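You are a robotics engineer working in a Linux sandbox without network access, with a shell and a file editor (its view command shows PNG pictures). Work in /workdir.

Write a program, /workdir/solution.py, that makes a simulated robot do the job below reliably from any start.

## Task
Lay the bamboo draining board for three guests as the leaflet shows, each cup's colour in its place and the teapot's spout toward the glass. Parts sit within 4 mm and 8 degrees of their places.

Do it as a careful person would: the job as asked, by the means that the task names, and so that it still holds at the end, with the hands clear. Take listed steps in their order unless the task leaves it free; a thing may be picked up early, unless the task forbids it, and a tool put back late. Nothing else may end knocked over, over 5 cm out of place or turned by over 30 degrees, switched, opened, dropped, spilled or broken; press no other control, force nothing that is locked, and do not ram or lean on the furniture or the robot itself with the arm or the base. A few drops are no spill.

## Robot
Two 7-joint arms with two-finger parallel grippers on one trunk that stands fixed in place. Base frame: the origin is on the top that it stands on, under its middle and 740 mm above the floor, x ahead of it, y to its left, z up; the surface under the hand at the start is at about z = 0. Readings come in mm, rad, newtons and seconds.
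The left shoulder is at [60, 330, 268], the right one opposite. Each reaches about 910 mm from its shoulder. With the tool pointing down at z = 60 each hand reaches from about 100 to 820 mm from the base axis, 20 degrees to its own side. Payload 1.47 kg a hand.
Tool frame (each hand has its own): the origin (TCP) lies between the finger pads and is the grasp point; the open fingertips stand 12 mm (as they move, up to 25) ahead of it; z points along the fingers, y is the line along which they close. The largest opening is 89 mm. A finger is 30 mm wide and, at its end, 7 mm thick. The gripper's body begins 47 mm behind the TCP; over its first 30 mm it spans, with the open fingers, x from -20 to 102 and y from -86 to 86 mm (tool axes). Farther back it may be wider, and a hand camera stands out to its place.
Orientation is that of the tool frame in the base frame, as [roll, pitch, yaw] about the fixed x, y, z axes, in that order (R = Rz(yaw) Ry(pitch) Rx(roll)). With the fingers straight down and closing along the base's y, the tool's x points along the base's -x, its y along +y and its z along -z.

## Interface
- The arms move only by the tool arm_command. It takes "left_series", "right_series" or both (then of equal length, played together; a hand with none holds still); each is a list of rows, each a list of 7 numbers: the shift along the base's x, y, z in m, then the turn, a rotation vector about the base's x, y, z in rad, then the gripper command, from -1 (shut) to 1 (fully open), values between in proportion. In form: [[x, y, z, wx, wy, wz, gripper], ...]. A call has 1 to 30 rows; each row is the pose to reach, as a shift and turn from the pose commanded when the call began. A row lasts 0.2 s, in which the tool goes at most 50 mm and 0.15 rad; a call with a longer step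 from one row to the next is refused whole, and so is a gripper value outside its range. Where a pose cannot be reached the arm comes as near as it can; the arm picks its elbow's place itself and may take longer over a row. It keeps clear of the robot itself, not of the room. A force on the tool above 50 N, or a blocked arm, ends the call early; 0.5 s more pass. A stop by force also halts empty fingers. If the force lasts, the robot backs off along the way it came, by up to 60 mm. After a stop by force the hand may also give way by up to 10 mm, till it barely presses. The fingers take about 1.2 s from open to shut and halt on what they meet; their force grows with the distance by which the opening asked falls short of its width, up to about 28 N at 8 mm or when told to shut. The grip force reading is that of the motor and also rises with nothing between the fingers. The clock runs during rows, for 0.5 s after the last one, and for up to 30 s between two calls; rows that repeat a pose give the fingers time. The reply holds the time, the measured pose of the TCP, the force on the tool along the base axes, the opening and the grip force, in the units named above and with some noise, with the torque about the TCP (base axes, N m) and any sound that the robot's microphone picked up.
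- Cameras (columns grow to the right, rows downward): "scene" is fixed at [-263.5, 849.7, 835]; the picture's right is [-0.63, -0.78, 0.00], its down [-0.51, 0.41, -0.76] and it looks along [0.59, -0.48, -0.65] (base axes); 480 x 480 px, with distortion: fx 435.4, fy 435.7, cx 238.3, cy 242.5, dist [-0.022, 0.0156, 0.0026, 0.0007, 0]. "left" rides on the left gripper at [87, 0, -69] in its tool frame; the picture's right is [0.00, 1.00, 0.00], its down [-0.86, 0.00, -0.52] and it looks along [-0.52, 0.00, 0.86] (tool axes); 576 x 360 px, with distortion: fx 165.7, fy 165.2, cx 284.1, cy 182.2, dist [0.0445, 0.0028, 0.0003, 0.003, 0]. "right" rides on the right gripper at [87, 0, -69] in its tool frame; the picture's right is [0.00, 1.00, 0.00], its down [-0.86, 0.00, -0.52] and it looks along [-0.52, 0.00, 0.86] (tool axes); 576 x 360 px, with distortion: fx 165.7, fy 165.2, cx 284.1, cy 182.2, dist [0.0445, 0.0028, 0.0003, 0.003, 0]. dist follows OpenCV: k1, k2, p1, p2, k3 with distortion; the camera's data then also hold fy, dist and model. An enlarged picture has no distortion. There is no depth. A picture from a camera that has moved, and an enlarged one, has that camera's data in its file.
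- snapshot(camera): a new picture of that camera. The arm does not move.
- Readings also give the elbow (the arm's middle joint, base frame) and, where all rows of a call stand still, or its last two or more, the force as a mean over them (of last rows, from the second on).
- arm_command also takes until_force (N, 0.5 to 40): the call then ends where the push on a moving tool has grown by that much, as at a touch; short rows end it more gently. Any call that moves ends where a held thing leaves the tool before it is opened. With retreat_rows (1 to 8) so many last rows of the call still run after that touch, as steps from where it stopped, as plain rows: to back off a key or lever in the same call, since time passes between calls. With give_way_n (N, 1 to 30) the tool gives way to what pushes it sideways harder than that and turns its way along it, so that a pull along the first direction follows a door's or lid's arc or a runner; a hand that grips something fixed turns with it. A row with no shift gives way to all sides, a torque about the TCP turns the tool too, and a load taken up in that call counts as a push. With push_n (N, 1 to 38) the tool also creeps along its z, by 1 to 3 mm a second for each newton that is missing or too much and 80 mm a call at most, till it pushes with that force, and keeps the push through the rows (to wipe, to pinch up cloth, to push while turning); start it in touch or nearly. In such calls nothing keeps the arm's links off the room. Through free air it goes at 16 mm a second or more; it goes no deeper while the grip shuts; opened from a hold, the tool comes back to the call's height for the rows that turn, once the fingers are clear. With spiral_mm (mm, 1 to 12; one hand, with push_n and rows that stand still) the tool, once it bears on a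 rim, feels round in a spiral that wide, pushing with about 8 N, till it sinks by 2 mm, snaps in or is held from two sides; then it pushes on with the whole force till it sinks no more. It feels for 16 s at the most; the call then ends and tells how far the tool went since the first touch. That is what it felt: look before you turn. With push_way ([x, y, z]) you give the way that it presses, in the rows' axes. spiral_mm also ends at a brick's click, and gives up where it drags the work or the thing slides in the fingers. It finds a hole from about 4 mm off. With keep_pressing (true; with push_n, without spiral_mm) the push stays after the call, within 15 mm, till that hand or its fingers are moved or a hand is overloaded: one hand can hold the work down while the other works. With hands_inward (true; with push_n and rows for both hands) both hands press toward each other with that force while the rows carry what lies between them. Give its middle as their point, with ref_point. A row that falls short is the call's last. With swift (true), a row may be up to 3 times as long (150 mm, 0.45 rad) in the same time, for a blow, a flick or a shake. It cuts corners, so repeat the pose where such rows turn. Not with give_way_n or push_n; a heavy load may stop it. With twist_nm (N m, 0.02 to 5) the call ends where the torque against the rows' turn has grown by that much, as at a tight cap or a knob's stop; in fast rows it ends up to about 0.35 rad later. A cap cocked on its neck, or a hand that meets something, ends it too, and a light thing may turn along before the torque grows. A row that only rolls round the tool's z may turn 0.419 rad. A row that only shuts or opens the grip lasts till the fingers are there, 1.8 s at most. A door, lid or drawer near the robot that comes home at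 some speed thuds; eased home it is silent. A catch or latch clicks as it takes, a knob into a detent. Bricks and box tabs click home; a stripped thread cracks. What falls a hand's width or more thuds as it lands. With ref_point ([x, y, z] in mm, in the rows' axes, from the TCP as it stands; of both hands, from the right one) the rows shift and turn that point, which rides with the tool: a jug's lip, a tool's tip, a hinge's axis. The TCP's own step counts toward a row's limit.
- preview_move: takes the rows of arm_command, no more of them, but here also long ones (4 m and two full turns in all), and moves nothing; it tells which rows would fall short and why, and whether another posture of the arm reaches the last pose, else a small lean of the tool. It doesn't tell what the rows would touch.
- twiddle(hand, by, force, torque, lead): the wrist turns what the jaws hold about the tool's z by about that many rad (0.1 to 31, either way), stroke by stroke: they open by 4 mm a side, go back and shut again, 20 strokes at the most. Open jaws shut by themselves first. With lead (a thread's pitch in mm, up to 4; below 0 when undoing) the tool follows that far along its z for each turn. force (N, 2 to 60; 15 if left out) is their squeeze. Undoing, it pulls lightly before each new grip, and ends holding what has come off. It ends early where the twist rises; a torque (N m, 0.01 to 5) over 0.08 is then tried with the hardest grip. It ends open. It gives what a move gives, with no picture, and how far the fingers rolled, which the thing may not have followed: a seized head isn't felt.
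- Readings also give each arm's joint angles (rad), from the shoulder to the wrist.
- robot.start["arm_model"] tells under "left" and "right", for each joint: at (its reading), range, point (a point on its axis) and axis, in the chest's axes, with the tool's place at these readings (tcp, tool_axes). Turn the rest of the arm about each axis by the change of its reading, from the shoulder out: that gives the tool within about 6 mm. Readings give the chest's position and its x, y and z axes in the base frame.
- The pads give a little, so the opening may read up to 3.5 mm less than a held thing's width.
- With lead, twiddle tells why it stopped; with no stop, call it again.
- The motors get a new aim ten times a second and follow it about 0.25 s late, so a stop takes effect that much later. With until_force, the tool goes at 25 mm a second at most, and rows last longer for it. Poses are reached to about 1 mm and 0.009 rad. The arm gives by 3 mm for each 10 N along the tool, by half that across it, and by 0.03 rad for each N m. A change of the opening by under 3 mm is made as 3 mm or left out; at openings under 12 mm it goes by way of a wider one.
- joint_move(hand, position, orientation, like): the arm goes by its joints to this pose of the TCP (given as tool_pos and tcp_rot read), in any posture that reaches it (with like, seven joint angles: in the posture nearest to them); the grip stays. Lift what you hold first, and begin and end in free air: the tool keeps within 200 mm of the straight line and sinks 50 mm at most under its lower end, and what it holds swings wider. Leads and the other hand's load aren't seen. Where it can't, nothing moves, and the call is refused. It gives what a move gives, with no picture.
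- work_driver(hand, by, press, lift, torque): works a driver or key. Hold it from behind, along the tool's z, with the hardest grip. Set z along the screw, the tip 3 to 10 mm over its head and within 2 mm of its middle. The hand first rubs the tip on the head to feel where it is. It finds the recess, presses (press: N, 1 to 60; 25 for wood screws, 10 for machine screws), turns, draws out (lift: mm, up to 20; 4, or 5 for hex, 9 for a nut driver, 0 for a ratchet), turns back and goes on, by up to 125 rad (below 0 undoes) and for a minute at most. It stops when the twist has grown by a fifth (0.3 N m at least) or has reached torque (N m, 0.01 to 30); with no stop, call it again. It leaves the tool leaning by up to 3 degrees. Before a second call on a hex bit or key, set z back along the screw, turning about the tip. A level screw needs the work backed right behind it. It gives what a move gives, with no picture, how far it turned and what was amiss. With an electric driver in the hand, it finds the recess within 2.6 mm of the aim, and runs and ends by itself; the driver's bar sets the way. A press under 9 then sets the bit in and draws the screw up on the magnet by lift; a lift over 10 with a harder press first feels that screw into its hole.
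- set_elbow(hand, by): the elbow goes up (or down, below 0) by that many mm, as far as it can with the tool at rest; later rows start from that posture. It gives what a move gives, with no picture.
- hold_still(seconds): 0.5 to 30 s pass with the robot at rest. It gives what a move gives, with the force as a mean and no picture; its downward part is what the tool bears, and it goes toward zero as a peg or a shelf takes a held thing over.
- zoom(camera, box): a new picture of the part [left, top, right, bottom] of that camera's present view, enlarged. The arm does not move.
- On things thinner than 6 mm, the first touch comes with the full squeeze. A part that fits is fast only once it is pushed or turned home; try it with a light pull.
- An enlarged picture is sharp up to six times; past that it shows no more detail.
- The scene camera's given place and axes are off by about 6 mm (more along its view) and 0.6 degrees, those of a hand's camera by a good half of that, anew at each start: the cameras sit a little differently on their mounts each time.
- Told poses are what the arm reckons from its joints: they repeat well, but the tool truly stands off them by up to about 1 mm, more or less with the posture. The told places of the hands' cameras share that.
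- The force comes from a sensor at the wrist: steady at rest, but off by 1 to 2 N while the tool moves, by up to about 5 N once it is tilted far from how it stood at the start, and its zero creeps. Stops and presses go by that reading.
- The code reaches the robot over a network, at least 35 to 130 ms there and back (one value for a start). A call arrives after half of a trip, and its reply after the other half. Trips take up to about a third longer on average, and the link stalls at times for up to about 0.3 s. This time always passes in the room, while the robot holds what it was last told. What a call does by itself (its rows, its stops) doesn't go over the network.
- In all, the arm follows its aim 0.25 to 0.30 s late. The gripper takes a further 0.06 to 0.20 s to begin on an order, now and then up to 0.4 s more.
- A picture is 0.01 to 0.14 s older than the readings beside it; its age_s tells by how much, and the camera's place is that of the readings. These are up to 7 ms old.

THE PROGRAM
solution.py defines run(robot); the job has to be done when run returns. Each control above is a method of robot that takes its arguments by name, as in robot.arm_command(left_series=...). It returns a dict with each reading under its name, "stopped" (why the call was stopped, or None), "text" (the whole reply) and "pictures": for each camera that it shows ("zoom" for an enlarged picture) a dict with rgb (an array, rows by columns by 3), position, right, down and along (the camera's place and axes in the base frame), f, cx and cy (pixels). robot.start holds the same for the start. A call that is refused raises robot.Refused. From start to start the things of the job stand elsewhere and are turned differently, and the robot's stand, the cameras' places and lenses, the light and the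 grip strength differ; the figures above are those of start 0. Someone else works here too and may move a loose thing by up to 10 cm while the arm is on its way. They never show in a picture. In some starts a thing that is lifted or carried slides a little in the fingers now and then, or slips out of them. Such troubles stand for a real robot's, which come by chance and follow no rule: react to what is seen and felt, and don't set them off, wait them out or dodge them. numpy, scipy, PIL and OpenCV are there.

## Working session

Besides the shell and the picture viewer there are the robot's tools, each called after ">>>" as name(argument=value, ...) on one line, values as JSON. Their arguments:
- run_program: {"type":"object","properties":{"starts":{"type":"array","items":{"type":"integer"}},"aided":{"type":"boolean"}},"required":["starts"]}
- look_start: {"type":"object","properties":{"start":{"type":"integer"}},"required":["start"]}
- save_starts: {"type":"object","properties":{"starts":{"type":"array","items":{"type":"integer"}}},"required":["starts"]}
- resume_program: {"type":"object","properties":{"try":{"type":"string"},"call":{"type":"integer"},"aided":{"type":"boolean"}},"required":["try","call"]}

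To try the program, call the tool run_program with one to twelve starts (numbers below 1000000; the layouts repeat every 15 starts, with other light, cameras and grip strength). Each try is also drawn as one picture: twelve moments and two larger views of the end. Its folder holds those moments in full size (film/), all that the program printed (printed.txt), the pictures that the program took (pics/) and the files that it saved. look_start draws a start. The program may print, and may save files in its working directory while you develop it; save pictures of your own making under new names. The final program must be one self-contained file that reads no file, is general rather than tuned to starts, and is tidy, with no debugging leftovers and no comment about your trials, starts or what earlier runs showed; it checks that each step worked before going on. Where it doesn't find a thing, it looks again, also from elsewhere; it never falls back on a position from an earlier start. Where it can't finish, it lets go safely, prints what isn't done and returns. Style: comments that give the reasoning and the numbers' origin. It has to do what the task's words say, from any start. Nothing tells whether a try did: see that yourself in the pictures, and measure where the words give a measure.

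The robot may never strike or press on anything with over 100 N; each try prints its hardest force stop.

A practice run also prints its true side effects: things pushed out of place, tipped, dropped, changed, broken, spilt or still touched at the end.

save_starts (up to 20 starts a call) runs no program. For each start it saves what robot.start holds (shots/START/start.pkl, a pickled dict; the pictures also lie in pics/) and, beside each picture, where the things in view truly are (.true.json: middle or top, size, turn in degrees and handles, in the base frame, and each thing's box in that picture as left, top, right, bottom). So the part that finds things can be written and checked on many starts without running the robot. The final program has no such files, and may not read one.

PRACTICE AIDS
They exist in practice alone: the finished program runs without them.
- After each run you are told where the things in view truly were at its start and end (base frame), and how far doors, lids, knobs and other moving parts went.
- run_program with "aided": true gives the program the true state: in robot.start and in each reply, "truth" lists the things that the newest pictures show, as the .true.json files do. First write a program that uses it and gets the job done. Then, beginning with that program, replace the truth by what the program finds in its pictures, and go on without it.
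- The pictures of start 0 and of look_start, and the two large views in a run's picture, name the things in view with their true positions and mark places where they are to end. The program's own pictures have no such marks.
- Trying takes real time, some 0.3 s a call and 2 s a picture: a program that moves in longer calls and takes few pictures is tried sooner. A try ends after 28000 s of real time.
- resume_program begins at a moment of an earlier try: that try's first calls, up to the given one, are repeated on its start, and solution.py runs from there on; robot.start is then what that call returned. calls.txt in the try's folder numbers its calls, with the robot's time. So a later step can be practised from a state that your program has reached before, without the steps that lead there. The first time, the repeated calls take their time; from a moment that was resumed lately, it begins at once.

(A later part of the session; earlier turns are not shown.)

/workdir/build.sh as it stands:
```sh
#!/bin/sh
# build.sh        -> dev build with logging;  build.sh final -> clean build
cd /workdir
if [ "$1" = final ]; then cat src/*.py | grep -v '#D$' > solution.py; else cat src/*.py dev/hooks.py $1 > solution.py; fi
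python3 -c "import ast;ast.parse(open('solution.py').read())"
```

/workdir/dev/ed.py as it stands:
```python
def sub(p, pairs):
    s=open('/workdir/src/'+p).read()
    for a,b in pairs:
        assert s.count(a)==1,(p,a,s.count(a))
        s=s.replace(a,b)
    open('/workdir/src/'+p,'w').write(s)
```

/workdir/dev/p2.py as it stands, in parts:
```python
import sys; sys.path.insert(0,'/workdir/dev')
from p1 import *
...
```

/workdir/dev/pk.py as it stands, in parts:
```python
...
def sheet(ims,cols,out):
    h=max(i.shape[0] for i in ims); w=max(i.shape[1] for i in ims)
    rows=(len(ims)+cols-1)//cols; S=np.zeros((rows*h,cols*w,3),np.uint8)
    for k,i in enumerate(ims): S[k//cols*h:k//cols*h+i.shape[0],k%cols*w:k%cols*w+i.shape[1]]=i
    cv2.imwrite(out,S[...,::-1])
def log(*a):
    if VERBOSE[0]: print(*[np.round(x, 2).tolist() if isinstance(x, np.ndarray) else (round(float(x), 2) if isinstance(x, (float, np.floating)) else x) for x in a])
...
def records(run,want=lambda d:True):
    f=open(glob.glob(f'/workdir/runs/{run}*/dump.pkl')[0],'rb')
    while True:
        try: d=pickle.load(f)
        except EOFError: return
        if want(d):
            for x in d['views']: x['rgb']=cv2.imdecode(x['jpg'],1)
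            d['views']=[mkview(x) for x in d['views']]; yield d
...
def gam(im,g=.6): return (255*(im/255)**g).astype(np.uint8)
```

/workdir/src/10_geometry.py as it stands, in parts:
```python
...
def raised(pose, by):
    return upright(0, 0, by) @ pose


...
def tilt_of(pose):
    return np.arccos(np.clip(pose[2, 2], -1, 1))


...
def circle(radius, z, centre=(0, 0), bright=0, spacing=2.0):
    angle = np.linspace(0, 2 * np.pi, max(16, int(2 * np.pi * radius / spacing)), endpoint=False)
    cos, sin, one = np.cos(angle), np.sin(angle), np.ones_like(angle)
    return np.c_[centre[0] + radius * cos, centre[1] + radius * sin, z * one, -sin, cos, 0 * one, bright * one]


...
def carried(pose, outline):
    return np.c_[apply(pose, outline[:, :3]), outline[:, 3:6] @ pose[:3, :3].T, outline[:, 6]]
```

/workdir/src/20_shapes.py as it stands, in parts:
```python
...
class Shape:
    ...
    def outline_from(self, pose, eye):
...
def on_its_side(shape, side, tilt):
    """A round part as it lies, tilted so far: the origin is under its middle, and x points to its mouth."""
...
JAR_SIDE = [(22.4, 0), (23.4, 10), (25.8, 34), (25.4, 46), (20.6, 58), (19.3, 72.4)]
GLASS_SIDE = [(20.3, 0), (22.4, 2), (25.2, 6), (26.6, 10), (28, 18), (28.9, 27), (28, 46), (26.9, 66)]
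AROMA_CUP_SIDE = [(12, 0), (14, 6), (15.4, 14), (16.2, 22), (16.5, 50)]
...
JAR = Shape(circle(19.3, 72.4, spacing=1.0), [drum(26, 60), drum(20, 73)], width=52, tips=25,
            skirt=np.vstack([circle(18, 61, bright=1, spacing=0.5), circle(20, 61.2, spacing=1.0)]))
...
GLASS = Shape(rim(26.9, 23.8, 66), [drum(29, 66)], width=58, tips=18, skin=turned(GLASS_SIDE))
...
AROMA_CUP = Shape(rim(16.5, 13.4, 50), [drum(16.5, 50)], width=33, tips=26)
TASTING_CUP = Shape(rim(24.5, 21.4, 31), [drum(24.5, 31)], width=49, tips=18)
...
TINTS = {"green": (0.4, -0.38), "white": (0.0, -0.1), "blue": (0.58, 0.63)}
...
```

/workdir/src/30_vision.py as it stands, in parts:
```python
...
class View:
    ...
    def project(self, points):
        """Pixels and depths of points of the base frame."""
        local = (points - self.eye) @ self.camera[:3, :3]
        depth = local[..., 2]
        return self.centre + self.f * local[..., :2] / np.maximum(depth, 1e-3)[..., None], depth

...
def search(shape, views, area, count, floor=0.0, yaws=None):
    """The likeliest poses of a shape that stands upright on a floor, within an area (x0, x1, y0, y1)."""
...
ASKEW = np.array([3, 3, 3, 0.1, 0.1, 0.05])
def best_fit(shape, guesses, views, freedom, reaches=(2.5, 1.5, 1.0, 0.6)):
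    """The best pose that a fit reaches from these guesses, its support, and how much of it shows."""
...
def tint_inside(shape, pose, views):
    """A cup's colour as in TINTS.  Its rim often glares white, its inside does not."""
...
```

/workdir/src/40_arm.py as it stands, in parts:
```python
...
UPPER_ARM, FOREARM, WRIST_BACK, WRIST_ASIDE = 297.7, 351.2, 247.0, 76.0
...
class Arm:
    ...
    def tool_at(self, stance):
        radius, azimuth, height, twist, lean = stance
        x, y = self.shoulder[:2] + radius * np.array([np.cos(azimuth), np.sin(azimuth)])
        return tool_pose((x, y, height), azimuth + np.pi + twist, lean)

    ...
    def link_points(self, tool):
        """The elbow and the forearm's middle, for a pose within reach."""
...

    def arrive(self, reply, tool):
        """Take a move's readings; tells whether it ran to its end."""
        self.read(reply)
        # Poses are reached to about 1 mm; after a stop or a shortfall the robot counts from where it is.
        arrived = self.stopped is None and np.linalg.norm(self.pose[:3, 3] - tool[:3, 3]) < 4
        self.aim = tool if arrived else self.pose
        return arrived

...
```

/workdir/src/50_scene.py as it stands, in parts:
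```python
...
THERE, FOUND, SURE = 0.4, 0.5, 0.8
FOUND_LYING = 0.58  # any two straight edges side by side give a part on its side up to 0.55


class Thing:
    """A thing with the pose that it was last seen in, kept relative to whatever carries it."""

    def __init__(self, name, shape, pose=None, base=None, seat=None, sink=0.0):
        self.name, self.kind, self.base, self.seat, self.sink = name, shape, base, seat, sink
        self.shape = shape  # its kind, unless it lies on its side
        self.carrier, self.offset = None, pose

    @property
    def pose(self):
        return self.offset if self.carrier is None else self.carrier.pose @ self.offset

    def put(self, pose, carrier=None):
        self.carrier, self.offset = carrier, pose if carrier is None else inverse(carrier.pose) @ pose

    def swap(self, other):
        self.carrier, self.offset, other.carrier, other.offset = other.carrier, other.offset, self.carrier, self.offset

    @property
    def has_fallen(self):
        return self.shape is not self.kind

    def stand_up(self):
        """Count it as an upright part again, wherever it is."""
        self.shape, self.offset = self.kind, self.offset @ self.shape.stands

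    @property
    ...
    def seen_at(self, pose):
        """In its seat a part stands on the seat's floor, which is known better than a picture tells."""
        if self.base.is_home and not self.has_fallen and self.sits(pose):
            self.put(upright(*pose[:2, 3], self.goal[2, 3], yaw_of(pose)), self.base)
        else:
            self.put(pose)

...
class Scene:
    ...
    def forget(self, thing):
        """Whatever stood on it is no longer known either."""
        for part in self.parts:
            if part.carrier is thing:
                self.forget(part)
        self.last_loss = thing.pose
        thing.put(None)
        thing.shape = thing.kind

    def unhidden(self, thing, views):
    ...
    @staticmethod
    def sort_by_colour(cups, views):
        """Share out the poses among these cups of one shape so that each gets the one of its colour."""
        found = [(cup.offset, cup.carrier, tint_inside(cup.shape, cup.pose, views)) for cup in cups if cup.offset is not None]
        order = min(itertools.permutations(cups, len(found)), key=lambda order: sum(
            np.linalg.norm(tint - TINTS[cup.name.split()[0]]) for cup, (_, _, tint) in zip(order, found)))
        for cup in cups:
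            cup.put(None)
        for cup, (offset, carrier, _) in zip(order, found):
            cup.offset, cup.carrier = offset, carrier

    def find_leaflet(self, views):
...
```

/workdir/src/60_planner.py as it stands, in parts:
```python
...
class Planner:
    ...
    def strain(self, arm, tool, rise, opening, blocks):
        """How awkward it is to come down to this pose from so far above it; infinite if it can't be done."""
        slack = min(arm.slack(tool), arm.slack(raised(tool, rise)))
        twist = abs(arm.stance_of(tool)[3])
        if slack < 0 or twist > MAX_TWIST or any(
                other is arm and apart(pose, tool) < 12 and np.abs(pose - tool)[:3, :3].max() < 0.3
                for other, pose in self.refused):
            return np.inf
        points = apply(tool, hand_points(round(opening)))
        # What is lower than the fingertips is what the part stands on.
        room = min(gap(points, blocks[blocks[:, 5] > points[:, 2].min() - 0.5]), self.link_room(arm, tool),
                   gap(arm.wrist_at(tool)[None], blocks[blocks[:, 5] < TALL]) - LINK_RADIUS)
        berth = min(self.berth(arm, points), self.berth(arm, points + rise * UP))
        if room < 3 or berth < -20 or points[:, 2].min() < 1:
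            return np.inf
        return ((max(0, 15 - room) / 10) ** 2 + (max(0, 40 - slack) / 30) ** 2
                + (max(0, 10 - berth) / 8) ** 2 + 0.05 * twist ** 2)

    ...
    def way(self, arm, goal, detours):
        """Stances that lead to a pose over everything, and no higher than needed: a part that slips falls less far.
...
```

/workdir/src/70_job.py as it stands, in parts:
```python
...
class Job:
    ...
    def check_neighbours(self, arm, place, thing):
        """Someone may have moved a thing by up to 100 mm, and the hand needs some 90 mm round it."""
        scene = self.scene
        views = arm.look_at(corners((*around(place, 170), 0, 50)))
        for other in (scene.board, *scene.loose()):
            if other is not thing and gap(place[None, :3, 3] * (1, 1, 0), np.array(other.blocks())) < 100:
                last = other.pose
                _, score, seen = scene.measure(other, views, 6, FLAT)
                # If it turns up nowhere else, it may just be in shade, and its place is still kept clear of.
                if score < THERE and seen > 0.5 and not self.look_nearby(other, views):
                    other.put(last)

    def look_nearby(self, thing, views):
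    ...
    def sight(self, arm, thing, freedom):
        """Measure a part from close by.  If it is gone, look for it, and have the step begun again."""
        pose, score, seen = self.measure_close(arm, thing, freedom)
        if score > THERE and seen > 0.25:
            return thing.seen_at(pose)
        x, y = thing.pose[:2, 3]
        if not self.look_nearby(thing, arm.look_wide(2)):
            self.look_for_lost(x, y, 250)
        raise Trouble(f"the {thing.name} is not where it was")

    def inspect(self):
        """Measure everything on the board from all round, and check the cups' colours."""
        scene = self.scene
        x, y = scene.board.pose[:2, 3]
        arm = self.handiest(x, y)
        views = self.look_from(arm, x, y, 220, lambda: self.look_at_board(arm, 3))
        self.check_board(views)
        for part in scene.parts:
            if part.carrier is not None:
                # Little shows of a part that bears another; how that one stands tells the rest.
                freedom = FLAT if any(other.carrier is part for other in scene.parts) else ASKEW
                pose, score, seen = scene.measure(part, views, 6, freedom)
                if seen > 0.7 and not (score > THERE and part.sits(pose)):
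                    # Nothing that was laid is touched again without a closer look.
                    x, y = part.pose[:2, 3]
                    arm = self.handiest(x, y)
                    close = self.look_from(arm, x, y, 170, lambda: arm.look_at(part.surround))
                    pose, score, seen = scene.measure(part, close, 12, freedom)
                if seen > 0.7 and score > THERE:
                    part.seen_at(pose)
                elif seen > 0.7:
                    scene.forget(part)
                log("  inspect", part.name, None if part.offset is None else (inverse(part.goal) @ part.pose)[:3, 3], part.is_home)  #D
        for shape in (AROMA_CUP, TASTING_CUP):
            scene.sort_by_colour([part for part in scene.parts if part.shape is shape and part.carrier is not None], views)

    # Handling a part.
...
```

View /tmp/m.png

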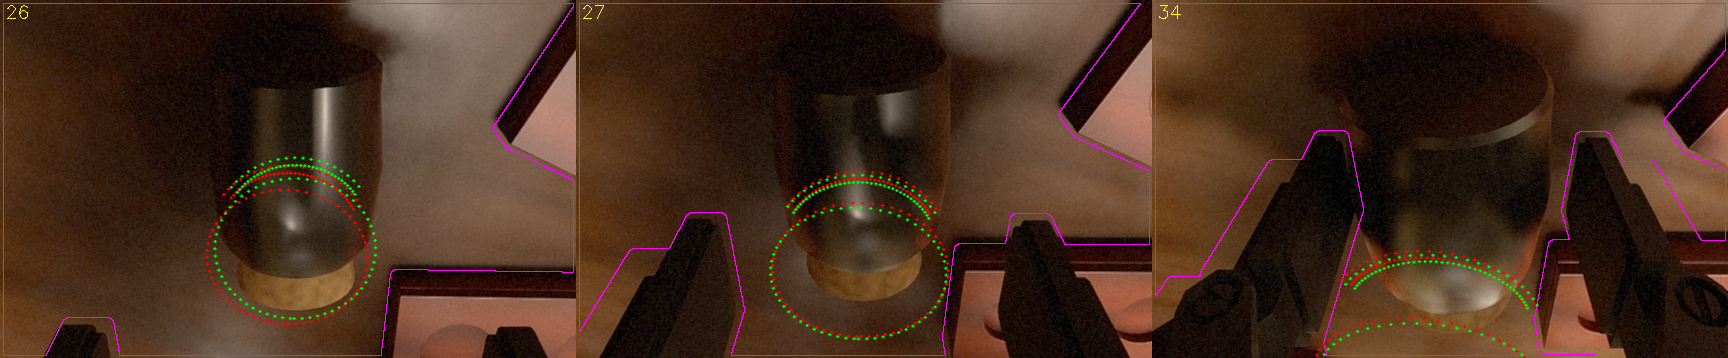

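```bash
cd /workdir && cat dev/pk.py && cat dev/ed.py && cat > dev/l1.py <<'E'
import sys; sys.path.insert(0,'/workdir/dev')
from pk import *
cases={'019_start98':(26,27,32,33,34)}
import re
for r in ('019_start99','019_start104','019_start115','017_start*'):
    pass
def lying(shape,side,tilt,foot):
    s=on_its_side(shape,side,tilt)
    if foot: s.edges=np.vstack([s.edges,carried(s.stands,circle(side[0][0],0,spacing=1.5))])
    return s
K={'jar':(JAR,JAR_SIDE,1.58),'glass':(GLASS,GLASS_SIDE,1.53),'aroma':(AROMA_CUP,AROMA_CUP_SIDE,1.55)}
ims=[]
for run in sys.argv[1:]:
    for d in records(run,lambda d:d['kind']=='measure' and not d['held']):
        k=[k for k in K if k in d['name']]
        if not k or not d['truth']: continue
        k=k[0]
        T=[t for t in d['truth'] if k in t['name']]
        if not T: continue
        t=min(T,key=lambda t:np.linalg.norm(np.array(t['centre'][:2])-d['guess'][:2,3]))
        if t.get('tilt',0)<60 or d['n']>60: continue
        out=[]
        for foot in (0,1):
            s=lying(*K[k],foot)
            p,sc,seen=best_fit(s,[d['guess']],d['views'],ASKEW)
            out.append((round(float(sc),2),round(seen,2),np.round(p[:2,3]-t['centre'][:2],1).tolist(),round(float(np.degrees(tilt_of(p))),1)))
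        print(run,d['n'],d['name'],out)
        v=d['views'][0]; im=gam(v.rgb,.6).copy()
        px,z=v.project(s.outline_from(p,v.eye)[::2,:3])
        for q in px[z>5]: cv2.circle(im,tuple(np.round(q*16).astype(int)),14,(0,255,0),-1,cv2.LINE_AA,4)
        cv2.putText(im,f"{run[4:]} {d['n']}",(5,18),0,.6,(255,255,0),1); ims.append(im)
sheet(ims[::max(1,len(ims)//12)][:12],3,'/tmp/m.png')
E
python3 dev/l1.py 019_start98 019_start99 019_start104 019_start115
```

```text
import pickle, numpy as np, cv2, sys
sys.path.insert(0,'/workdir')
import glob
_ns={}
exec(''.join(open(f).read() for f in sorted(glob.glob('/workdir/src/*.py'))),globals())
def mkview(d):
    pic=dict(rgb=d['rgb'],position=d['told'][:3,3],right=d['told'][:3,0],down=d['told'][:3,1],along=d['told'][:3,2],f=d['f'],cx=d['centre'][0],cy=d['centre'][1])
    v=View(pic,d['tool'],88.9,inverse(d['told'])@d['camera'])
    v.free=np.unpackbits(d['free'])[:v.free.size].reshape(v.free.shape)
    return v
def loadpk(p):
    d=pickle.load(open(p,'rb')); d['views']=[mkview(x) for x in d['views']]; return d
def draw(v,outs,scale=2,mask=True):
    im=cv2.resize(v.rgb,None,fx=scale,fy=scale,interpolation=cv2.INTER_CUBIC).copy()
    if mask:
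        m=cv2.resize(v.free,None,fx=scale,fy=scale,interpolation=cv2.INTER_NEAREST)
        e=cv2.morphologyEx(m,cv2.MORPH_GRADIENT,np.ones((2,2),np.uint8))>0; im[e]=(255,0,255)
    for o in outs:
        px,d=v.project(o[:,:3])
        for p in px[d>5]:
            cv2.circle(im,tuple(np.round(((p+.5)*scale-.5)*16).astype(int)),16,(0,255,0),-1,cv2.LINE_AA,4)
    return im
def sheet(ims,cols,out):
    h=max(i.shape[0] for i in ims); w=max(i.shape[1] for i in ims)
    rows=(len(ims)+cols-1)//cols; S=np.zeros((rows*h,cols*w,3),np.uint8)
    for k,i in enumerate(ims): S[k//cols*h:k//cols*h+i.shape[0],k%cols*w:k%cols*w+i.shape[1]]=i
    cv2.imwrite(out,S[...,::-1])
def log(*a):
    if VERBOSE[0]: print(*[np.round(x, 2).tolist() if isinstance(x, np.ndarray) else (round(float(x), 2) if isinstance(x, (float, np.floating)) else x) for x in a])
VERBOSE=[True]
def dump(*a,**k): return 0
def true_error(*a): return ''
def records(run,want=lambda d:True):
    f=open(glob.glob(f'/workdir/runs/{run}*/dump.pkl')[0],'rb')
    while True:
        try: d=pickle.load(f)
        except EOFError: return
        if want(d):
            for x in d['views']: x['rgb']=cv2.imdecode(x['jpg'],1)
            d['views']=[mkview(x) for x in d['views']]; yield d
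def shape_of(name):
    return {'board':BOARD,'leaflet':LEAFLET,**{s[0]:s[1] for s in STEPS}}[name]
def gam(im,g=.6): return (255*(im/255)**g).astype(np.uint8)
def sub(p, pairs):
    s=open('/workdir/src/'+p).read()
    for a,b in pairs:
        assert s.count(a)==1,(p,a,s.count(a))
        s=s.replace(a,b)
    open('/workdir/src/'+p,'w').write(s)
019_start98 26 leaf jar [(0.48, 1.0, [-1.7, -1.8], 1.8), (0.4, 1.0, [-0.6, -1.0], 2.4)]
019_start98 27 leaf jar [(0.4, 1.0, [-1.4, -1.0], 0.5), (0.33, 1.0, [-1.6, -1.1], 0.8)]
019_start98 32 leaf jar [(0.48, 1.0, [-1.3, -3.3], 5.6), (0.4, 1.0, [-0.4, -2.7], 5.4)]
019_start98 33 leaf jar [(0.39, 1.0, [-1.4, -2.6], 3.7), (0.31, 1.0, [-0.9, -2.8], 5.4)]
019_start98 34 leaf jar [(0.32, 0.94, [-1.0, -3.8], 5.8), (0.32, 0.93, [-0.8, -3.1], 5.6)]
019_start98 39 leaf jar [(0.5, 1.0, [-2.0, -0.8], 1.6), (0.43, 1.0, [-0.9, -0.0], 2.8)]
019_start98 40 leaf jar [(0.42, 1.0, [-1.4, -0.7], 0.6), (0.35, 1.0, [-0.4, -0.5], 2.1)]
019_start98 41 leaf jar [(0.31, 0.98, [0.2, -0.9], 2.6), (0.29, 0.97, [0.2, -1.4], 3.4)]
019_start98 46 leaf jar [(0.51, 1.0, [-2.5, -0.3], 2.3), (0.43, 1.0, [-1.1, -0.4], 2.2)]
019_start98 47 leaf jar [(0.4, 1.0, [-1.1, -0.5], 1.0), (0.34, 1.0, [-1.8, 0.2], 1.8)]
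019_start98 48 leaf jar [(0.35, 1.0, [-0.8, 0.4], 1.7), (0.33, 1.0, [-1.9, -0.3], 1.1)]
019_start98 60 leaf jar [(0.46, 1.0, [-1.4, -2.4], 3.6), (0.37, 1.0, [-0.0, -2.1], 4.3)]
019_start99 24 leaf jar [(0.68, 1.0, [-0.6, 0.2], 2.6), (0.62, 1.0, [-0.2, 0.4], 2.2)]
019_start99 25 leaf jar [(0.67, 1.0, [0.0, -0.2], 1.2), (0.62, 1.0, [-0.1, 0.4], 2.1)]
019_start99 26 leaf jar [(0.56, 1.0, [1.6, 1.3], 4.1), (0.57, 1.0, [-0.5, 1.4], 4.3)]
019_start99 31 leaf jar [(0.54, 1.0, [-0.8, 0.8], 1.3), (0.59, 1.0, [-0.5, 1.4], 3.7)]
019_start99 32 leaf jar [(0.68, 1.0, [3.0, -2.3], 5.8), (0.65, 1.0, [2.7, -2.4], 5.5)]
019_start99 33 leaf jar [(0.53, 0.83, [1.9, -1.4], 3.1), (0.57, 0.86, [0.4, -2.0], 1.4)]
019_start104 16 leaf jar [(0.59, 0.77, [1.0, -0.9], 2.0), (0.53, 0.81, [1.2, -0.9], 2.2)]
019_start104 17 green aroma cup [(-0.02, 1.0, [69.6, 44.9], 1.1), (-0.02, 1.0, [69.7, 44.9], 0.9)]
019_start104 19 leaf jar [(0.62, 0.74, [2.8, -0.0], 4.1), (0.62, 0.66, [2.8, -0.0], 4.1)]
019_start104 20 green aroma cup [(0.89, 1.0, [-0.4, 1.2], 4.8), (0.79, 1.0, [-0.6, 2.4], 8.8)]
019_start104 21 green aroma cup [(0.87, 1.0, [-0.8, 0.4], 1.7), (0.83, 1.0, [-1.8, 1.0], 2.9)]
019_start104 22 green aroma cup [(0.81, 1.0, [-0.9, 2.7], 8.9), (0.8, 1.0, [-2.7, 2.4], 7.1)]
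019_start104 26 leaf jar [(0.65, 0.09, [3.1, -1.1], 1.1), (0.65, 0.08, [3.1, -1.1], 1.1)]
019_start104 30 leaf jar [(0.66, 1.0, [0.8, -0.7], 1.6), (0.65, 1.0, [0.4, -0.8], 1.0)]
019_start104 31 leaf jar [(0.54, 1.0, [1.5, -1.7], 3.8), (0.54, 1.0, [1.7, -2.0], 4.2)]
019_start104 32 leaf jar [(0.42, 0.99, [0.9, -1.8], 2.6), (0.45, 1.0, [1.4, -1.6], 3.1)]
019_start115 30 leaf jar [(0.76, 0.86, [2.4, 0.3], 2.2), (0.7, 0.88, [2.1, 0.4], 2.0)]
019_start115 37 leaf jar [(0.94, 0.12, [1.2, 0.9], 1.9), (0.95, 0.15, [1.3, 0.8], 1.9)]
019_start115 39 leaf jar [(0.69, 1.0, [0.5, 1.0], 2.0), (0.65, 1.0, [1.1, 1.9], 4.3)]
019_start115 40 leaf jar [(0.64, 1.0, [1.3, 1.5], 3.2), (0.64, 1.0, [0.6, 0.8], 1.8)]
019_start115 41 leaf jar [(0.42, 0.96, [3.3, 0.4], 5.2), (0.48, 1.0, [1.1, 1.3], 3.1)]
019_start115 48 leaf jar [(0.66, 1.0, [-0.2, 0.2], 1.5), (0.66, 1.0, [-0.1, 0.7], 2.2)]
019_start115 49 leaf jar [(0.57, 1.0, [0.7, 1.0], 4.0), (0.58, 1.0, [0.6, -0.6], 2.5)]
019_start115 50 leaf jar [(0.5, 1.0, [1.0, -0.4], 3.0), (0.54, 1.0, [1.2, -1.0], 3.3)]
```

View /tmp/m.png

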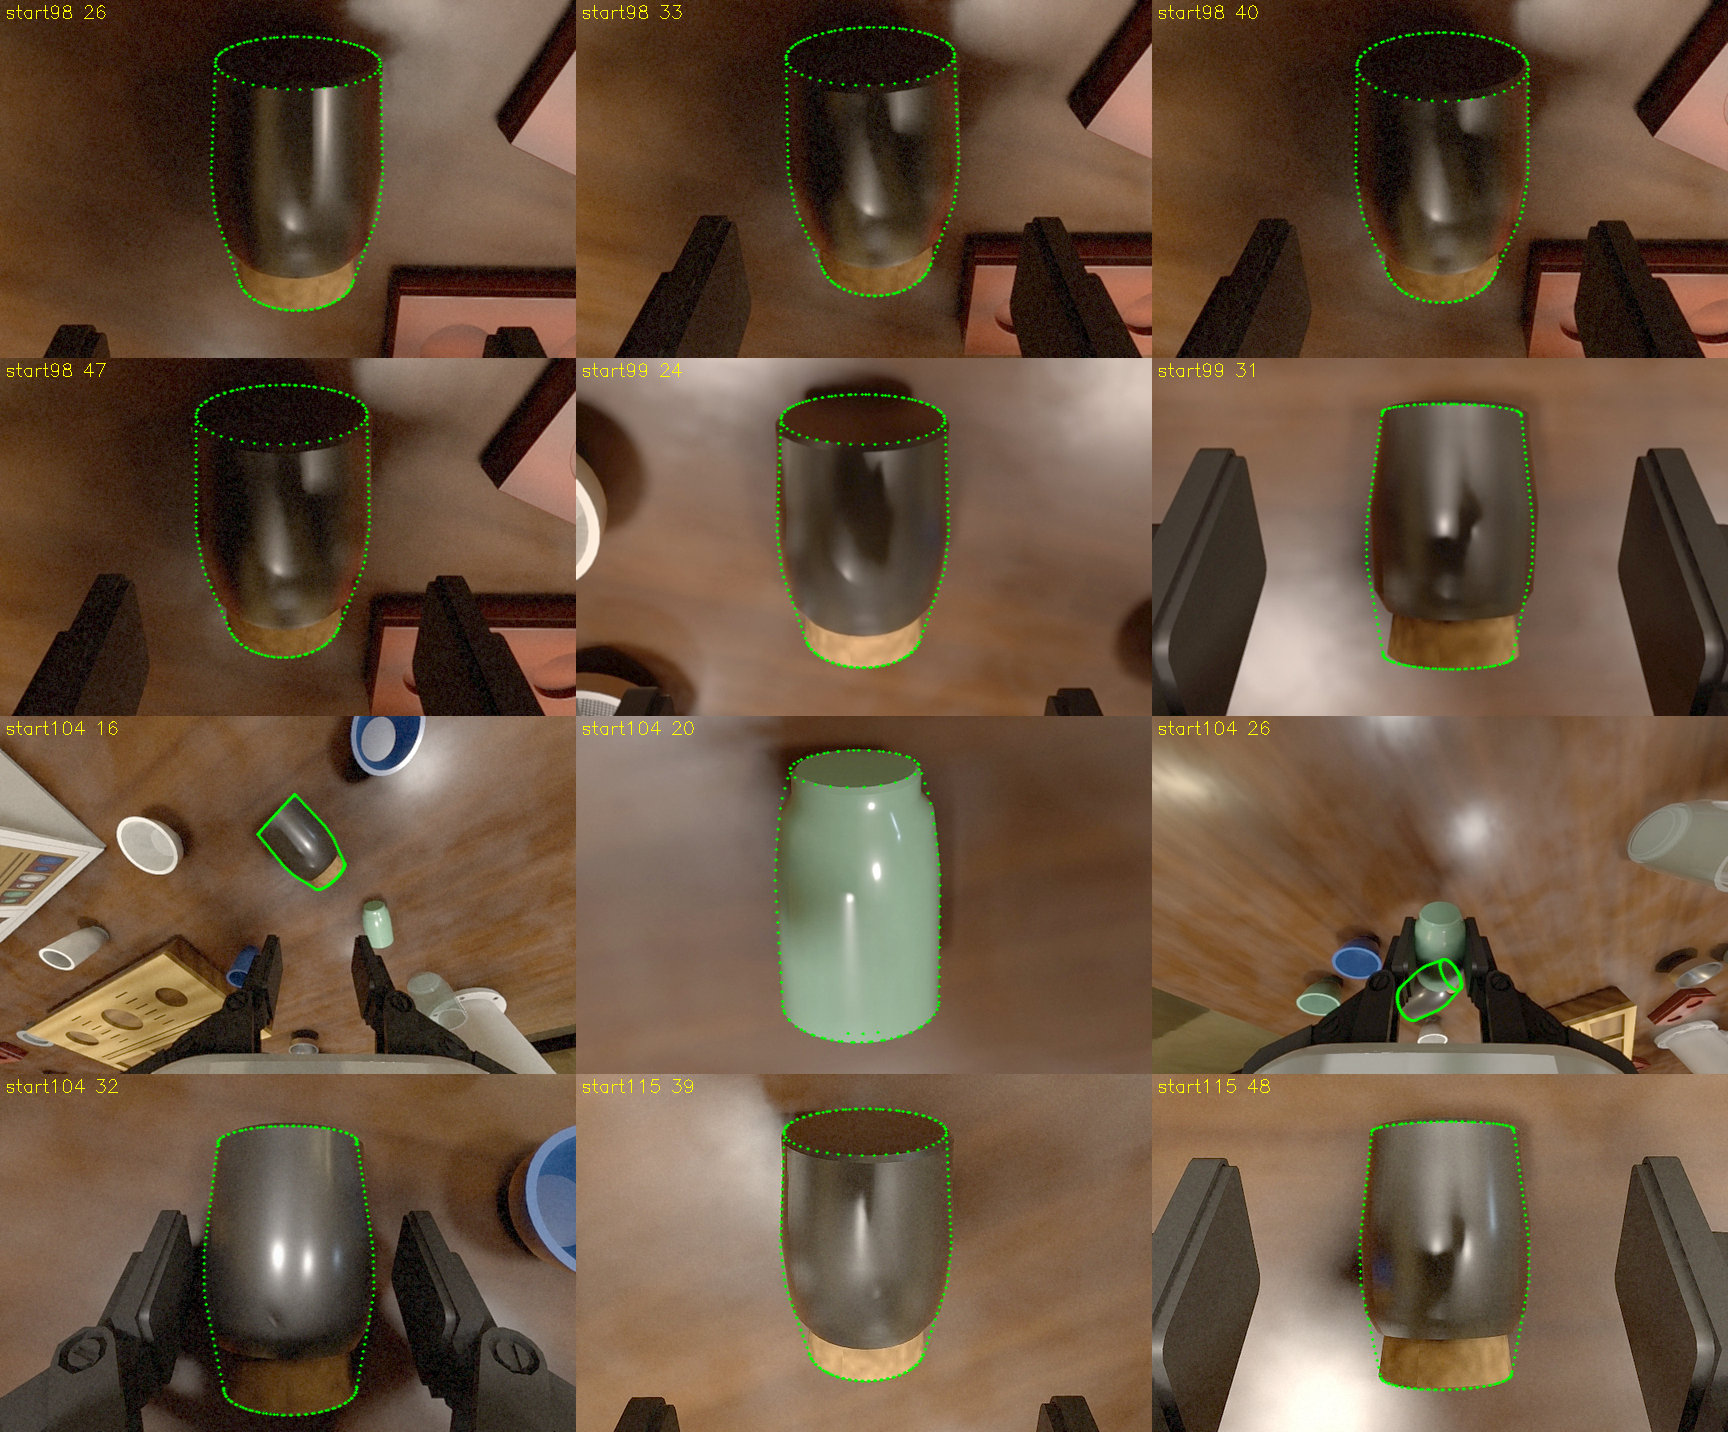

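```bash
cd /workdir && cat dev/p1.py && cat > dev/b1.py <<'E'
import sys,re,glob; sys.path.insert(0,'/workdir/dev')
from pk import *
class A(Arm):
    def __init__(s,side):
        s.side=side; s.outward=1 if side=='left' else -1; s.shoulder=np.array([60,330.*s.outward,268])
def bend(arm,tool):
    elbow,middle=arm.link_points(tool)
    out=(tool[:3,3]-arm.shoulder)*(1,1,0); out/=np.linalg.norm(out)
    f=middle-elbow; z=tool[:3,2]
    return np.arctan2(f[2],f@out)-np.arctan2(z[2],z@out)%(-2*np.pi), np.arccos(f@z/np.linalg.norm(f))
rows=[]
for f in glob.glob('runs/01[6-9]*/log.txt'):
    for l in open(f):
        m=re.search(r'plan \S+ (left|right) \[([^\]]*)\]',l)
        if m:
            a=A(m[1]); st=np.array(eval(m[2])); t=a.tool_at(st)
            rows.append((*bend(a,t),bend(a,raised(t,90))[0],f[5:17],st.tolist()))
rows.sort()
for r in rows[:30]: print(np.round(r[:3],2),r[3:])
print(len(rows),np.round(np.percentile([r[0] for r in rows],[5,25,50,75,100]),2))
E
python3 dev/b1.py; grep -h REFUSED runs/01[6-9]*/log.txt | cut -c1-200 | head -30
```

```text
# offline planning on the 15 layouts
import sys; sys.path.insert(0,'/workdir/dev')
from pk import *
import time, json
class R: pass
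EXTRA={3:[('stone pot rest',132,540,0)],5:[('green aroma cup',220,-520,0)],6:[('stone pot rest',139,475,0)],10:[('oblong coaster',167,297,0),('green aroma cup',130,-100,0)]}
def scene_for(s):
    r=R(); r.start=pickle.load(open(f'shots/{s}/start.pkl','rb')); T={}
    for f in glob.glob(f'shots/{s}/pics/*.true.json'):
        j=json.load(open(f)); j=j if isinstance(j,list) else j.get('things',j)
        for t in j: T[(t['name'],tuple(t['centre']))]=t
    T=[(t['name'],*t['centre'][:2],t['yaw']) for t in T.values()]+EXTRA.get(s,[])
    job=Job(r); sc=job.scene; b=[t for t in T if 'board' in t[0]][0]; sc.lay_out(upright(b[1],b[2],0,np.radians(b[3])))
    sc.leaflet.put(upright(*{3:(547.5,160),5:(547.5,-140),10:(549,19),11:(548,160),2:(537,-218),6:(549,61),12:(533,292),13:(546,56),7:(546,237)}.get(s,(545,b[2])),0,-np.pi/2))
    for p in sc.parts:
        key=p.name.split()[-1] if 'cup' not in p.name.split()[-1] else p.name
        t=[t for t in T if key in t[0]]
        if t: T.remove(t[0]); p.put(upright(t[0][1],t[0][2],0,np.radians(t[0][3])))
    return job
if __name__=='__main__':
  for s in map(int,sys.argv[1:]):
    job=scene_for(s); sc=job.scene; pl=job.planner; out=[]; t0=time.time()
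    for a in job.arms: a.aim=a.pose=a.tool_at((330,0,450,0,0))
    for p in sc.parts:
        if p.pose is None: p.put(p.goal,p.base); out.append('?'); continue
        for k in range(3):
            try:
                P=pl.plan(p); a=P.arm; hv=raised(P.pick,hover_height(p.shape)); a.opening=min(a.opening,p.shape.width+14); w0=pl.way(a,hv,DETOURS); a.aim=a.pose=P.pick; a.opening=p.shape.width; p.put(p.pose,a); a.aim=a.pose=raised(P.pick,20)
                g=p.goal if P.spot is None else P.spot; st,tool=pl.best_place(a,p,g,inverse(p.offset)); w=pl.way(a,raised(tool,p.sink+HOVER),DETOURS); a.aim=a.pose=raised(tool,50)
                p.put(g,p.base if P.spot is None else None); S=a.stance_of(P.pick)
                out.append(f"{p.name.split()[-2 if 'cup' in p.name.split()[-1] else -1][:3]}:{a.side[0]}{P.cost:.1f}"+(f"L{S[4]:.2f}" if abs(S[4])>.01 else '')+(f"h{w[0][2]-P.pick[2,3]:.0f}" if w[0][2]-P.pick[2,3]>135 else '')+('v' if len(w)>2 else '')+('' if P.spot is None else f'->{P.spot[:2,3].round().tolist()}'))
            except Trouble as e:
                out.append(f'FAIL({e})'); p.put(p.goal,p.base)
            if p.is_home: break
    print(s,f'{time.time()-t0:.0f}s',*out)
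[-0.73  0.73 -0.35] ('019_start99/', [431.56, -0.02, 33.13, 0.03, -0.79])
[-0.65  0.66 -0.31] ('019_start99/', [455.26, 0.18, 32.06, -0.17, -0.79])
[-0.64  0.65 -0.31] ('019_start115', [462.87, -0.09, 33.13, 0.09, -0.79])
[-0.44  0.84 -0.  ] ('019_start115', [380.49, 0.24, 32.06, 0.8, -0.79])
[-0.35  0.97  0.18] ('017_start86/', [322.79, 1.1, 37.2, 0.99, -0.79])
[0.6  0.6  1.02] ('019_start115', [277.7, 0.02, 29.44, 0.76, 0.0])
[0.6  0.6  1.02] ('017_start85/', [278.24, 0.02, 29.44, 0.77, 0.0])
[0.6  0.6  1.02] ('017_start88/', [281.2, 0.25, 29.44, 0.28, 0.0])
[0.61 0.61 1.02] ('017_start75/', [287.29, 0.77, 30.54, 0.82, 0.0])
[0.61 0.61 1.01] ('019_start115', [293.96, -0.27, 30.54, 0.24, 0.0])
[0.61 0.61 1.01] ('017_start85/', [294.88, -0.27, 30.54, 0.24, 0.0])
[0.62 0.62 0.98] ('016_start66/', [321.29, 0.33, 30.54, 1.38, 0.0])
[0.62 1.11 0.78] ('019_start104', [681.34, -0.98, 31.51, 1.2, -0.79])
[0.62 0.62 0.98] ('019_start99/', [322.92, 0.43, 30.54, 0.96, 0.0])
[0.62 0.62 0.97] ('017_start80/', [331.08, 0.21, 29.44, 0.05, 0.0])
[0.63 0.63 0.97] ('019_start115', [335.95, 0.13, 29.58, 0.05, 0.0])
[0.63 0.63 1.01] ('019_start98/', [303.5, 0.37, 34.3, -0.06, 0.0])
[0.63 0.63 1.03] ('019_start98/', [293.22, 0.36, 35.16, -0.09, 0.0])
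[0.63 0.63 1.03] ('019_start98/', [293.98, 0.37, 35.37, -0.05, 0.0])
[0.63 0.63 1.03] ('019_start98/', [293.64, 0.37, 35.4, -0.06, 0.0])
[0.63 0.63 1.03] ('019_start98/', [293.91, 0.38, 35.54, -0.07, 0.0])
[0.63 0.63 1.03] ('019_start98/', [294.13, 0.37, 35.62, -0.1, 0.0])
[0.63 0.63 1.03] ('019_start98/', [293.48, 0.37, 35.67, -0.06, 0.0])
[0.63 0.63 1.03] ('019_start98/', [294.16, 0.37, 35.68, -0.06, 0.0])
[0.63 0.63 1.03] ('019_start98/', [293.95, 0.37, 35.69, -0.05, 0.0])
[0.63 0.63 1.03] ('019_start98/', [293.61, 0.38, 35.72, -0.07, 0.0])
[0.63 0.63 1.03] ('019_start98/', [293.92, 0.38, 35.77, -0.07, 0.0])
[0.63 0.63 1.03] ('019_start98/', [294.08, 0.37, 35.77, -0.06, 0.0])
[0.64 0.64 1.03] ('019_start98/', [293.83, 0.37, 35.83, -0.07, 0.0])
[0.64 0.64 1.03] ('019_start98/', [294.33, 0.37, 35.84, -0.06, 0.0])
300 [0.63 0.71 0.8  0.97 1.54]
 128.2 REFUSED joint_move it found no way there; nothing moved {'position': [263.1, 191.91, 180.0], 'orientation': [3.14, 0.0, -2.98]}
 161.8 REFUSED joint_move it found no way there; nothing moved {'position': [79.38, 112.67, 300.0], 'orientation': [3.14, 0.0, 1.53]}
 161.8 REFUSED joint_move it found no way there; nothing moved {'position': [79.38, 112.67, 300.0], 'orientation': [3.14, 0.0, 1.53]}
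 166.8 REFUSED joint_move it found no way there; nothing moved {'position': [78.8, 99.48, 300.0], 'orientation': [3.14, 0.0, 1.53]}
 166.8 REFUSED joint_move it found no way there; nothing moved {'position': [78.8, 99.48, 300.0], 'orientation': [3.14, 0.0, 1.53]}
 177.9 REFUSED joint_move it found no way there; nothing moved {'position': [80.35, -135.09, 300.0], 'orientation': [-3.14, 0.0, -1.53]}
 177.9 REFUSED joint_move it found no way there; nothing moved {'position': [80.1, -129.45, 300.0], 'orientation': [-3.14, 0.0, -1.53]}
 165.0 REFUSED joint_move it found no way there; nothing moved {'position': [79.18, 106.79, 300.0], 'orientation': [3.14, 0.0, 1.53]}
 165.0 REFUSED joint_move it found no way there; nothing moved {'position': [79.18, 106.79, 300.0], 'orientation': [3.14, 0.0, 1.53]}
 169.9 REFUSED joint_move it found no way there; nothing moved {'position': [78.87, 99.79, 300.0], 'orientation': [3.14, 0.0, 1.53]}
 169.9 REFUSED joint_move it found no way there; nothing moved {'position': [78.87, 99.79, 300.0], 'orientation': [3.14, 0.0, 1.53]}
 231.6 REFUSED joint_move it found no way there; nothing moved {'position': [80.38, -132.9, 300.0], 'orientation': [3.14, 0.0, -1.53]}
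 231.6 REFUSED joint_move it found no way there; nothing moved {'position': [80.23, -129.36, 300.0], 'orientation': [3.14, 0.0, -1.53]}
 515.5 REFUSED joint_move it found no way there; nothing moved {'position': [524.79, -371.24, 109.5], 'orientation': [3.14, -0.25, 0.09]}
1067.4 REFUSED joint_move it found no way there; nothing moved {'position': [433.8, 290.03, 99.99], 'orientation': [3.14, -0.53, -0.0]}
 334.7 REFUSED joint_move it found no way there; nothing moved {'position': [506.27, -340.81, 99.01], 'orientation': [3.14, -0.25, 0.09]}
```

```bash
cd /workdir && cat > /tmp/e.py <<'E'
import sys; sys.path.insert(0,'dev')
from ed import sub
sub('40_arm.py',[('''    def arrive(self, reply, tool):''','''    def bend(self, tool):
        """The angle between the forearm and the tool.  Near 0 two joints line up, and the robot may find no way."""
        elbow, middle = self.link_points(tool)
        return np.arccos(np.clip(tool[:3, 2] @ (middle - elbow) / (FOREARM / 2), -1, 1))

    def arrive(self, reply, tool):''')])
sub('60_planner.py',[('''        return ((max(0, 15 - room) / 10) ** 2 + (max(0, 40 - slack) / 30) ** 2
                + (max(0, 10 - berth) / 8) ** 2 + 0.05 * twist ** 2)''','''        bend = min(arm.bend(tool), arm.bend(raised(tool, rise)))
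        return ((max(0, 15 - room) / 10) ** 2 + (max(0, 40 - slack) / 30) ** 2 + (max(0, 10 - berth) / 8) ** 2
                + (max(0, 0.5 - bend) / 0.25) ** 2 + 0.05 * twist ** 2)''')])
sub('50_scene.py',[('''FOUND_LYING = 0.58  # any two straight edges side by side give a part on its side up to 0.55
''','''# A part on its side is told by its silhouette.  Any two straight edges side by side give that
# up to 0.55 in a search, while from close by a glossy one in the hand's shade gives as little as 0.3.
THERE_LYING, FOUND_LYING = 0.25, 0.58
'''),
('''    def swap(self, other):
        self.carrier, self.offset, other.carrier, other.offset = other.carrier, other.offset, self.carrier, self.offset
''','''    @property
    def state(self):
        return self.shape, self.carrier, self.offset

    @state.setter
    def state(self, state):
        self.shape, self.carrier, self.offset = state

    def swap(self, other):
        self.state, other.state = other.state, self.state
'''),
('''        for shape in (AROMA_CUP, TASTING_CUP):
            self.sort_by_colour([thing for thing in things if thing.shape is shape], views)
''','''        self.sort_by_colour(things, views)
'''),
('''    def sort_by_colour(cups, views):
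        """Share out the poses among these cups of one shape so that each gets the one of its colour."""
        found = [(cup.offset, cup.carrier, tint_inside(cup.shape, cup.pose, views)) for cup in cups if cup.offset is not None]
        order = min(itertools.permutations(cups, len(found)), key=lambda order: sum(
            np.linalg.norm(tint - TINTS[cup.name.split()[0]]) for cup, (_, _, tint) in zip(order, found)))
        for cup in cups:
            cup.put(None)
        for cup, (offset, carrier, _) in zip(order, found):
            cup.offset, cup.carrier = offset, carrier
''','''    def sort_by_colour(things, views):
        """Share out the poses among the cups of each kind so that each gets the one of its colour."""
        for kind in (AROMA_CUP, TASTING_CUP):
            cups = [thing for thing in things if thing.kind is kind]
            found = [(cup.state, tint_inside(cup.shape, cup.pose, views)) for cup in cups if cup.offset is not None]
            order = min(itertools.permutations(cups, len(found)), key=lambda order: sum(
                np.linalg.norm(tint - TINTS[cup.name.split()[0]]) for cup, (_, tint) in zip(order, found)))
            for cup in cups:
                cup.state = kind, None, None
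            for cup, (state, _) in zip(order, found):
                cup.state = state
'''),
('''        thing.put(None)
        thing.shape = thing.kind
''','''        thing.state = thing.kind, None, None
''')])
sub('70_job.py',[('''        for shape in (AROMA_CUP, TASTING_CUP):
            scene.sort_by_colour([part for part in scene.parts if part.shape is shape and part.carrier is not None], views)
''','''        scene.sort_by_colour([part for part in scene.parts if part.carrier is not None], views)
'''),
('''                last = other.pose
                _, score''','''                last = other.state
                _, score'''),
('''                    other.put(last)
''','''                    other.state = last
'''),
('''        if score > THERE and seen > 0.25:
            return thing.seen_at(pose)''','''        if score > (THERE_LYING if thing.has_fallen else THERE) and seen > 0.25:
            return thing.seen_at(pose)''')])
E
python3 /tmp/e.py && grep -n "def tint_inside" -A8 src/30_vision.py && timeout 550 python3 dev/p1.py 0 1 2 4 10 13
```

```text
279:def tint_inside(shape, pose, views):
280-    """A cup's colour as in TINTS.  Its rim often glares white, its inside does not."""
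281-    points = apply(pose, np.vstack([circle(share * shape.width / 2, shape.height)[:, :3] for share in (0.2, 0.4, 0.6)]))
282-    colours = np.vstack([view.rgb[rows, columns] for view in views
283-                         for columns, rows in [np.round(view.project(points[view.shows(points)])[0]).astype(int).T]])
284-    colours = colours[colours.max(axis=1) < 250]
285-    return np.median(np.diff(np.log(colours + 10.0)), axis=0) if len(colours) else np.array(TINTS["white"])
286-
287-
0 22s jar:l0.1 res:l0.0 gla:r0.0 tea:l0.2 sie:l0.0 lid:l0.0 coa:l4.6L0.52 coa:l2.3L0.35 coa:l0.7h140 aro:l2.1L0.17 aro:l1.6L0.17h140 aro:r0.0 tas:l3.1L0.35h140 tas:r1.1h140 tas:r0.0
1 7s jar:l0.1 res:l0.0v gla:l0.1 tea:l0.0 sie:r0.0 lid:l0.0 coa:l0.0 coa:l2.1L0.17 coa:r3.1L0.17h140 aro:r0.0h140 aro:l0.0 aro:r0.0h140 tas:r0.0h140 tas:r0.0h140 tas:l0.0
2 16s jar:r0.0 res:r0.0 gla:r0.0 tea:r0.2 sie:r0.0 lid:r0.0 coa:l0.0 coa:l0.0v coa:l3.4v aro:r0.0h140 aro:r0.3h140 aro:r1.0L0.17 tas:r0.0h140 tas:r1.4L0.17 tas:r1.3L0.17
4 11s jar:r0.0 res:l1.1L0.17h140 gla:r2.6L0.35 tea:l0.1h155 sie:r0.0 lid:l0.0 coa:r0.0 coa:r1.3 coa:l4.7L-0.52h140 aro:r0.0h140 aro:r0.0h140 aro:r0.0h140 tas:r2.1L0.17 tas:r0.0h140 tas:r0.7
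10 13s jar:r0.0 res:l0.0 gla:r2.1L0.35 tea:l0.2 sie:r0.0 lid:l0.0 coa:l0.0 coa:l0.1 coa:l3.6L0.52 aro:l0.0 aro:r0.0h140 aro:r0.0h140 tas:r2.9L0.35 tas:r0.0h140 tas:l0.3
13 10s jar:l0.1 res:l0.0 gla:r1.0L0.17 tea:l0.3 sie:r0.0 lid:l0.0 coa:r0.8 coa:l0.2h140 coa:l4.0L0.52h140 aro:l1.1L0.17h140 aro:l0.0 aro:l0.0 tas:r0.0h140 tas:l0.0h140 tas:r1.1L0.17h170
```

```bash
cd /workdir && ./build.sh
```

```text
(no output)
```

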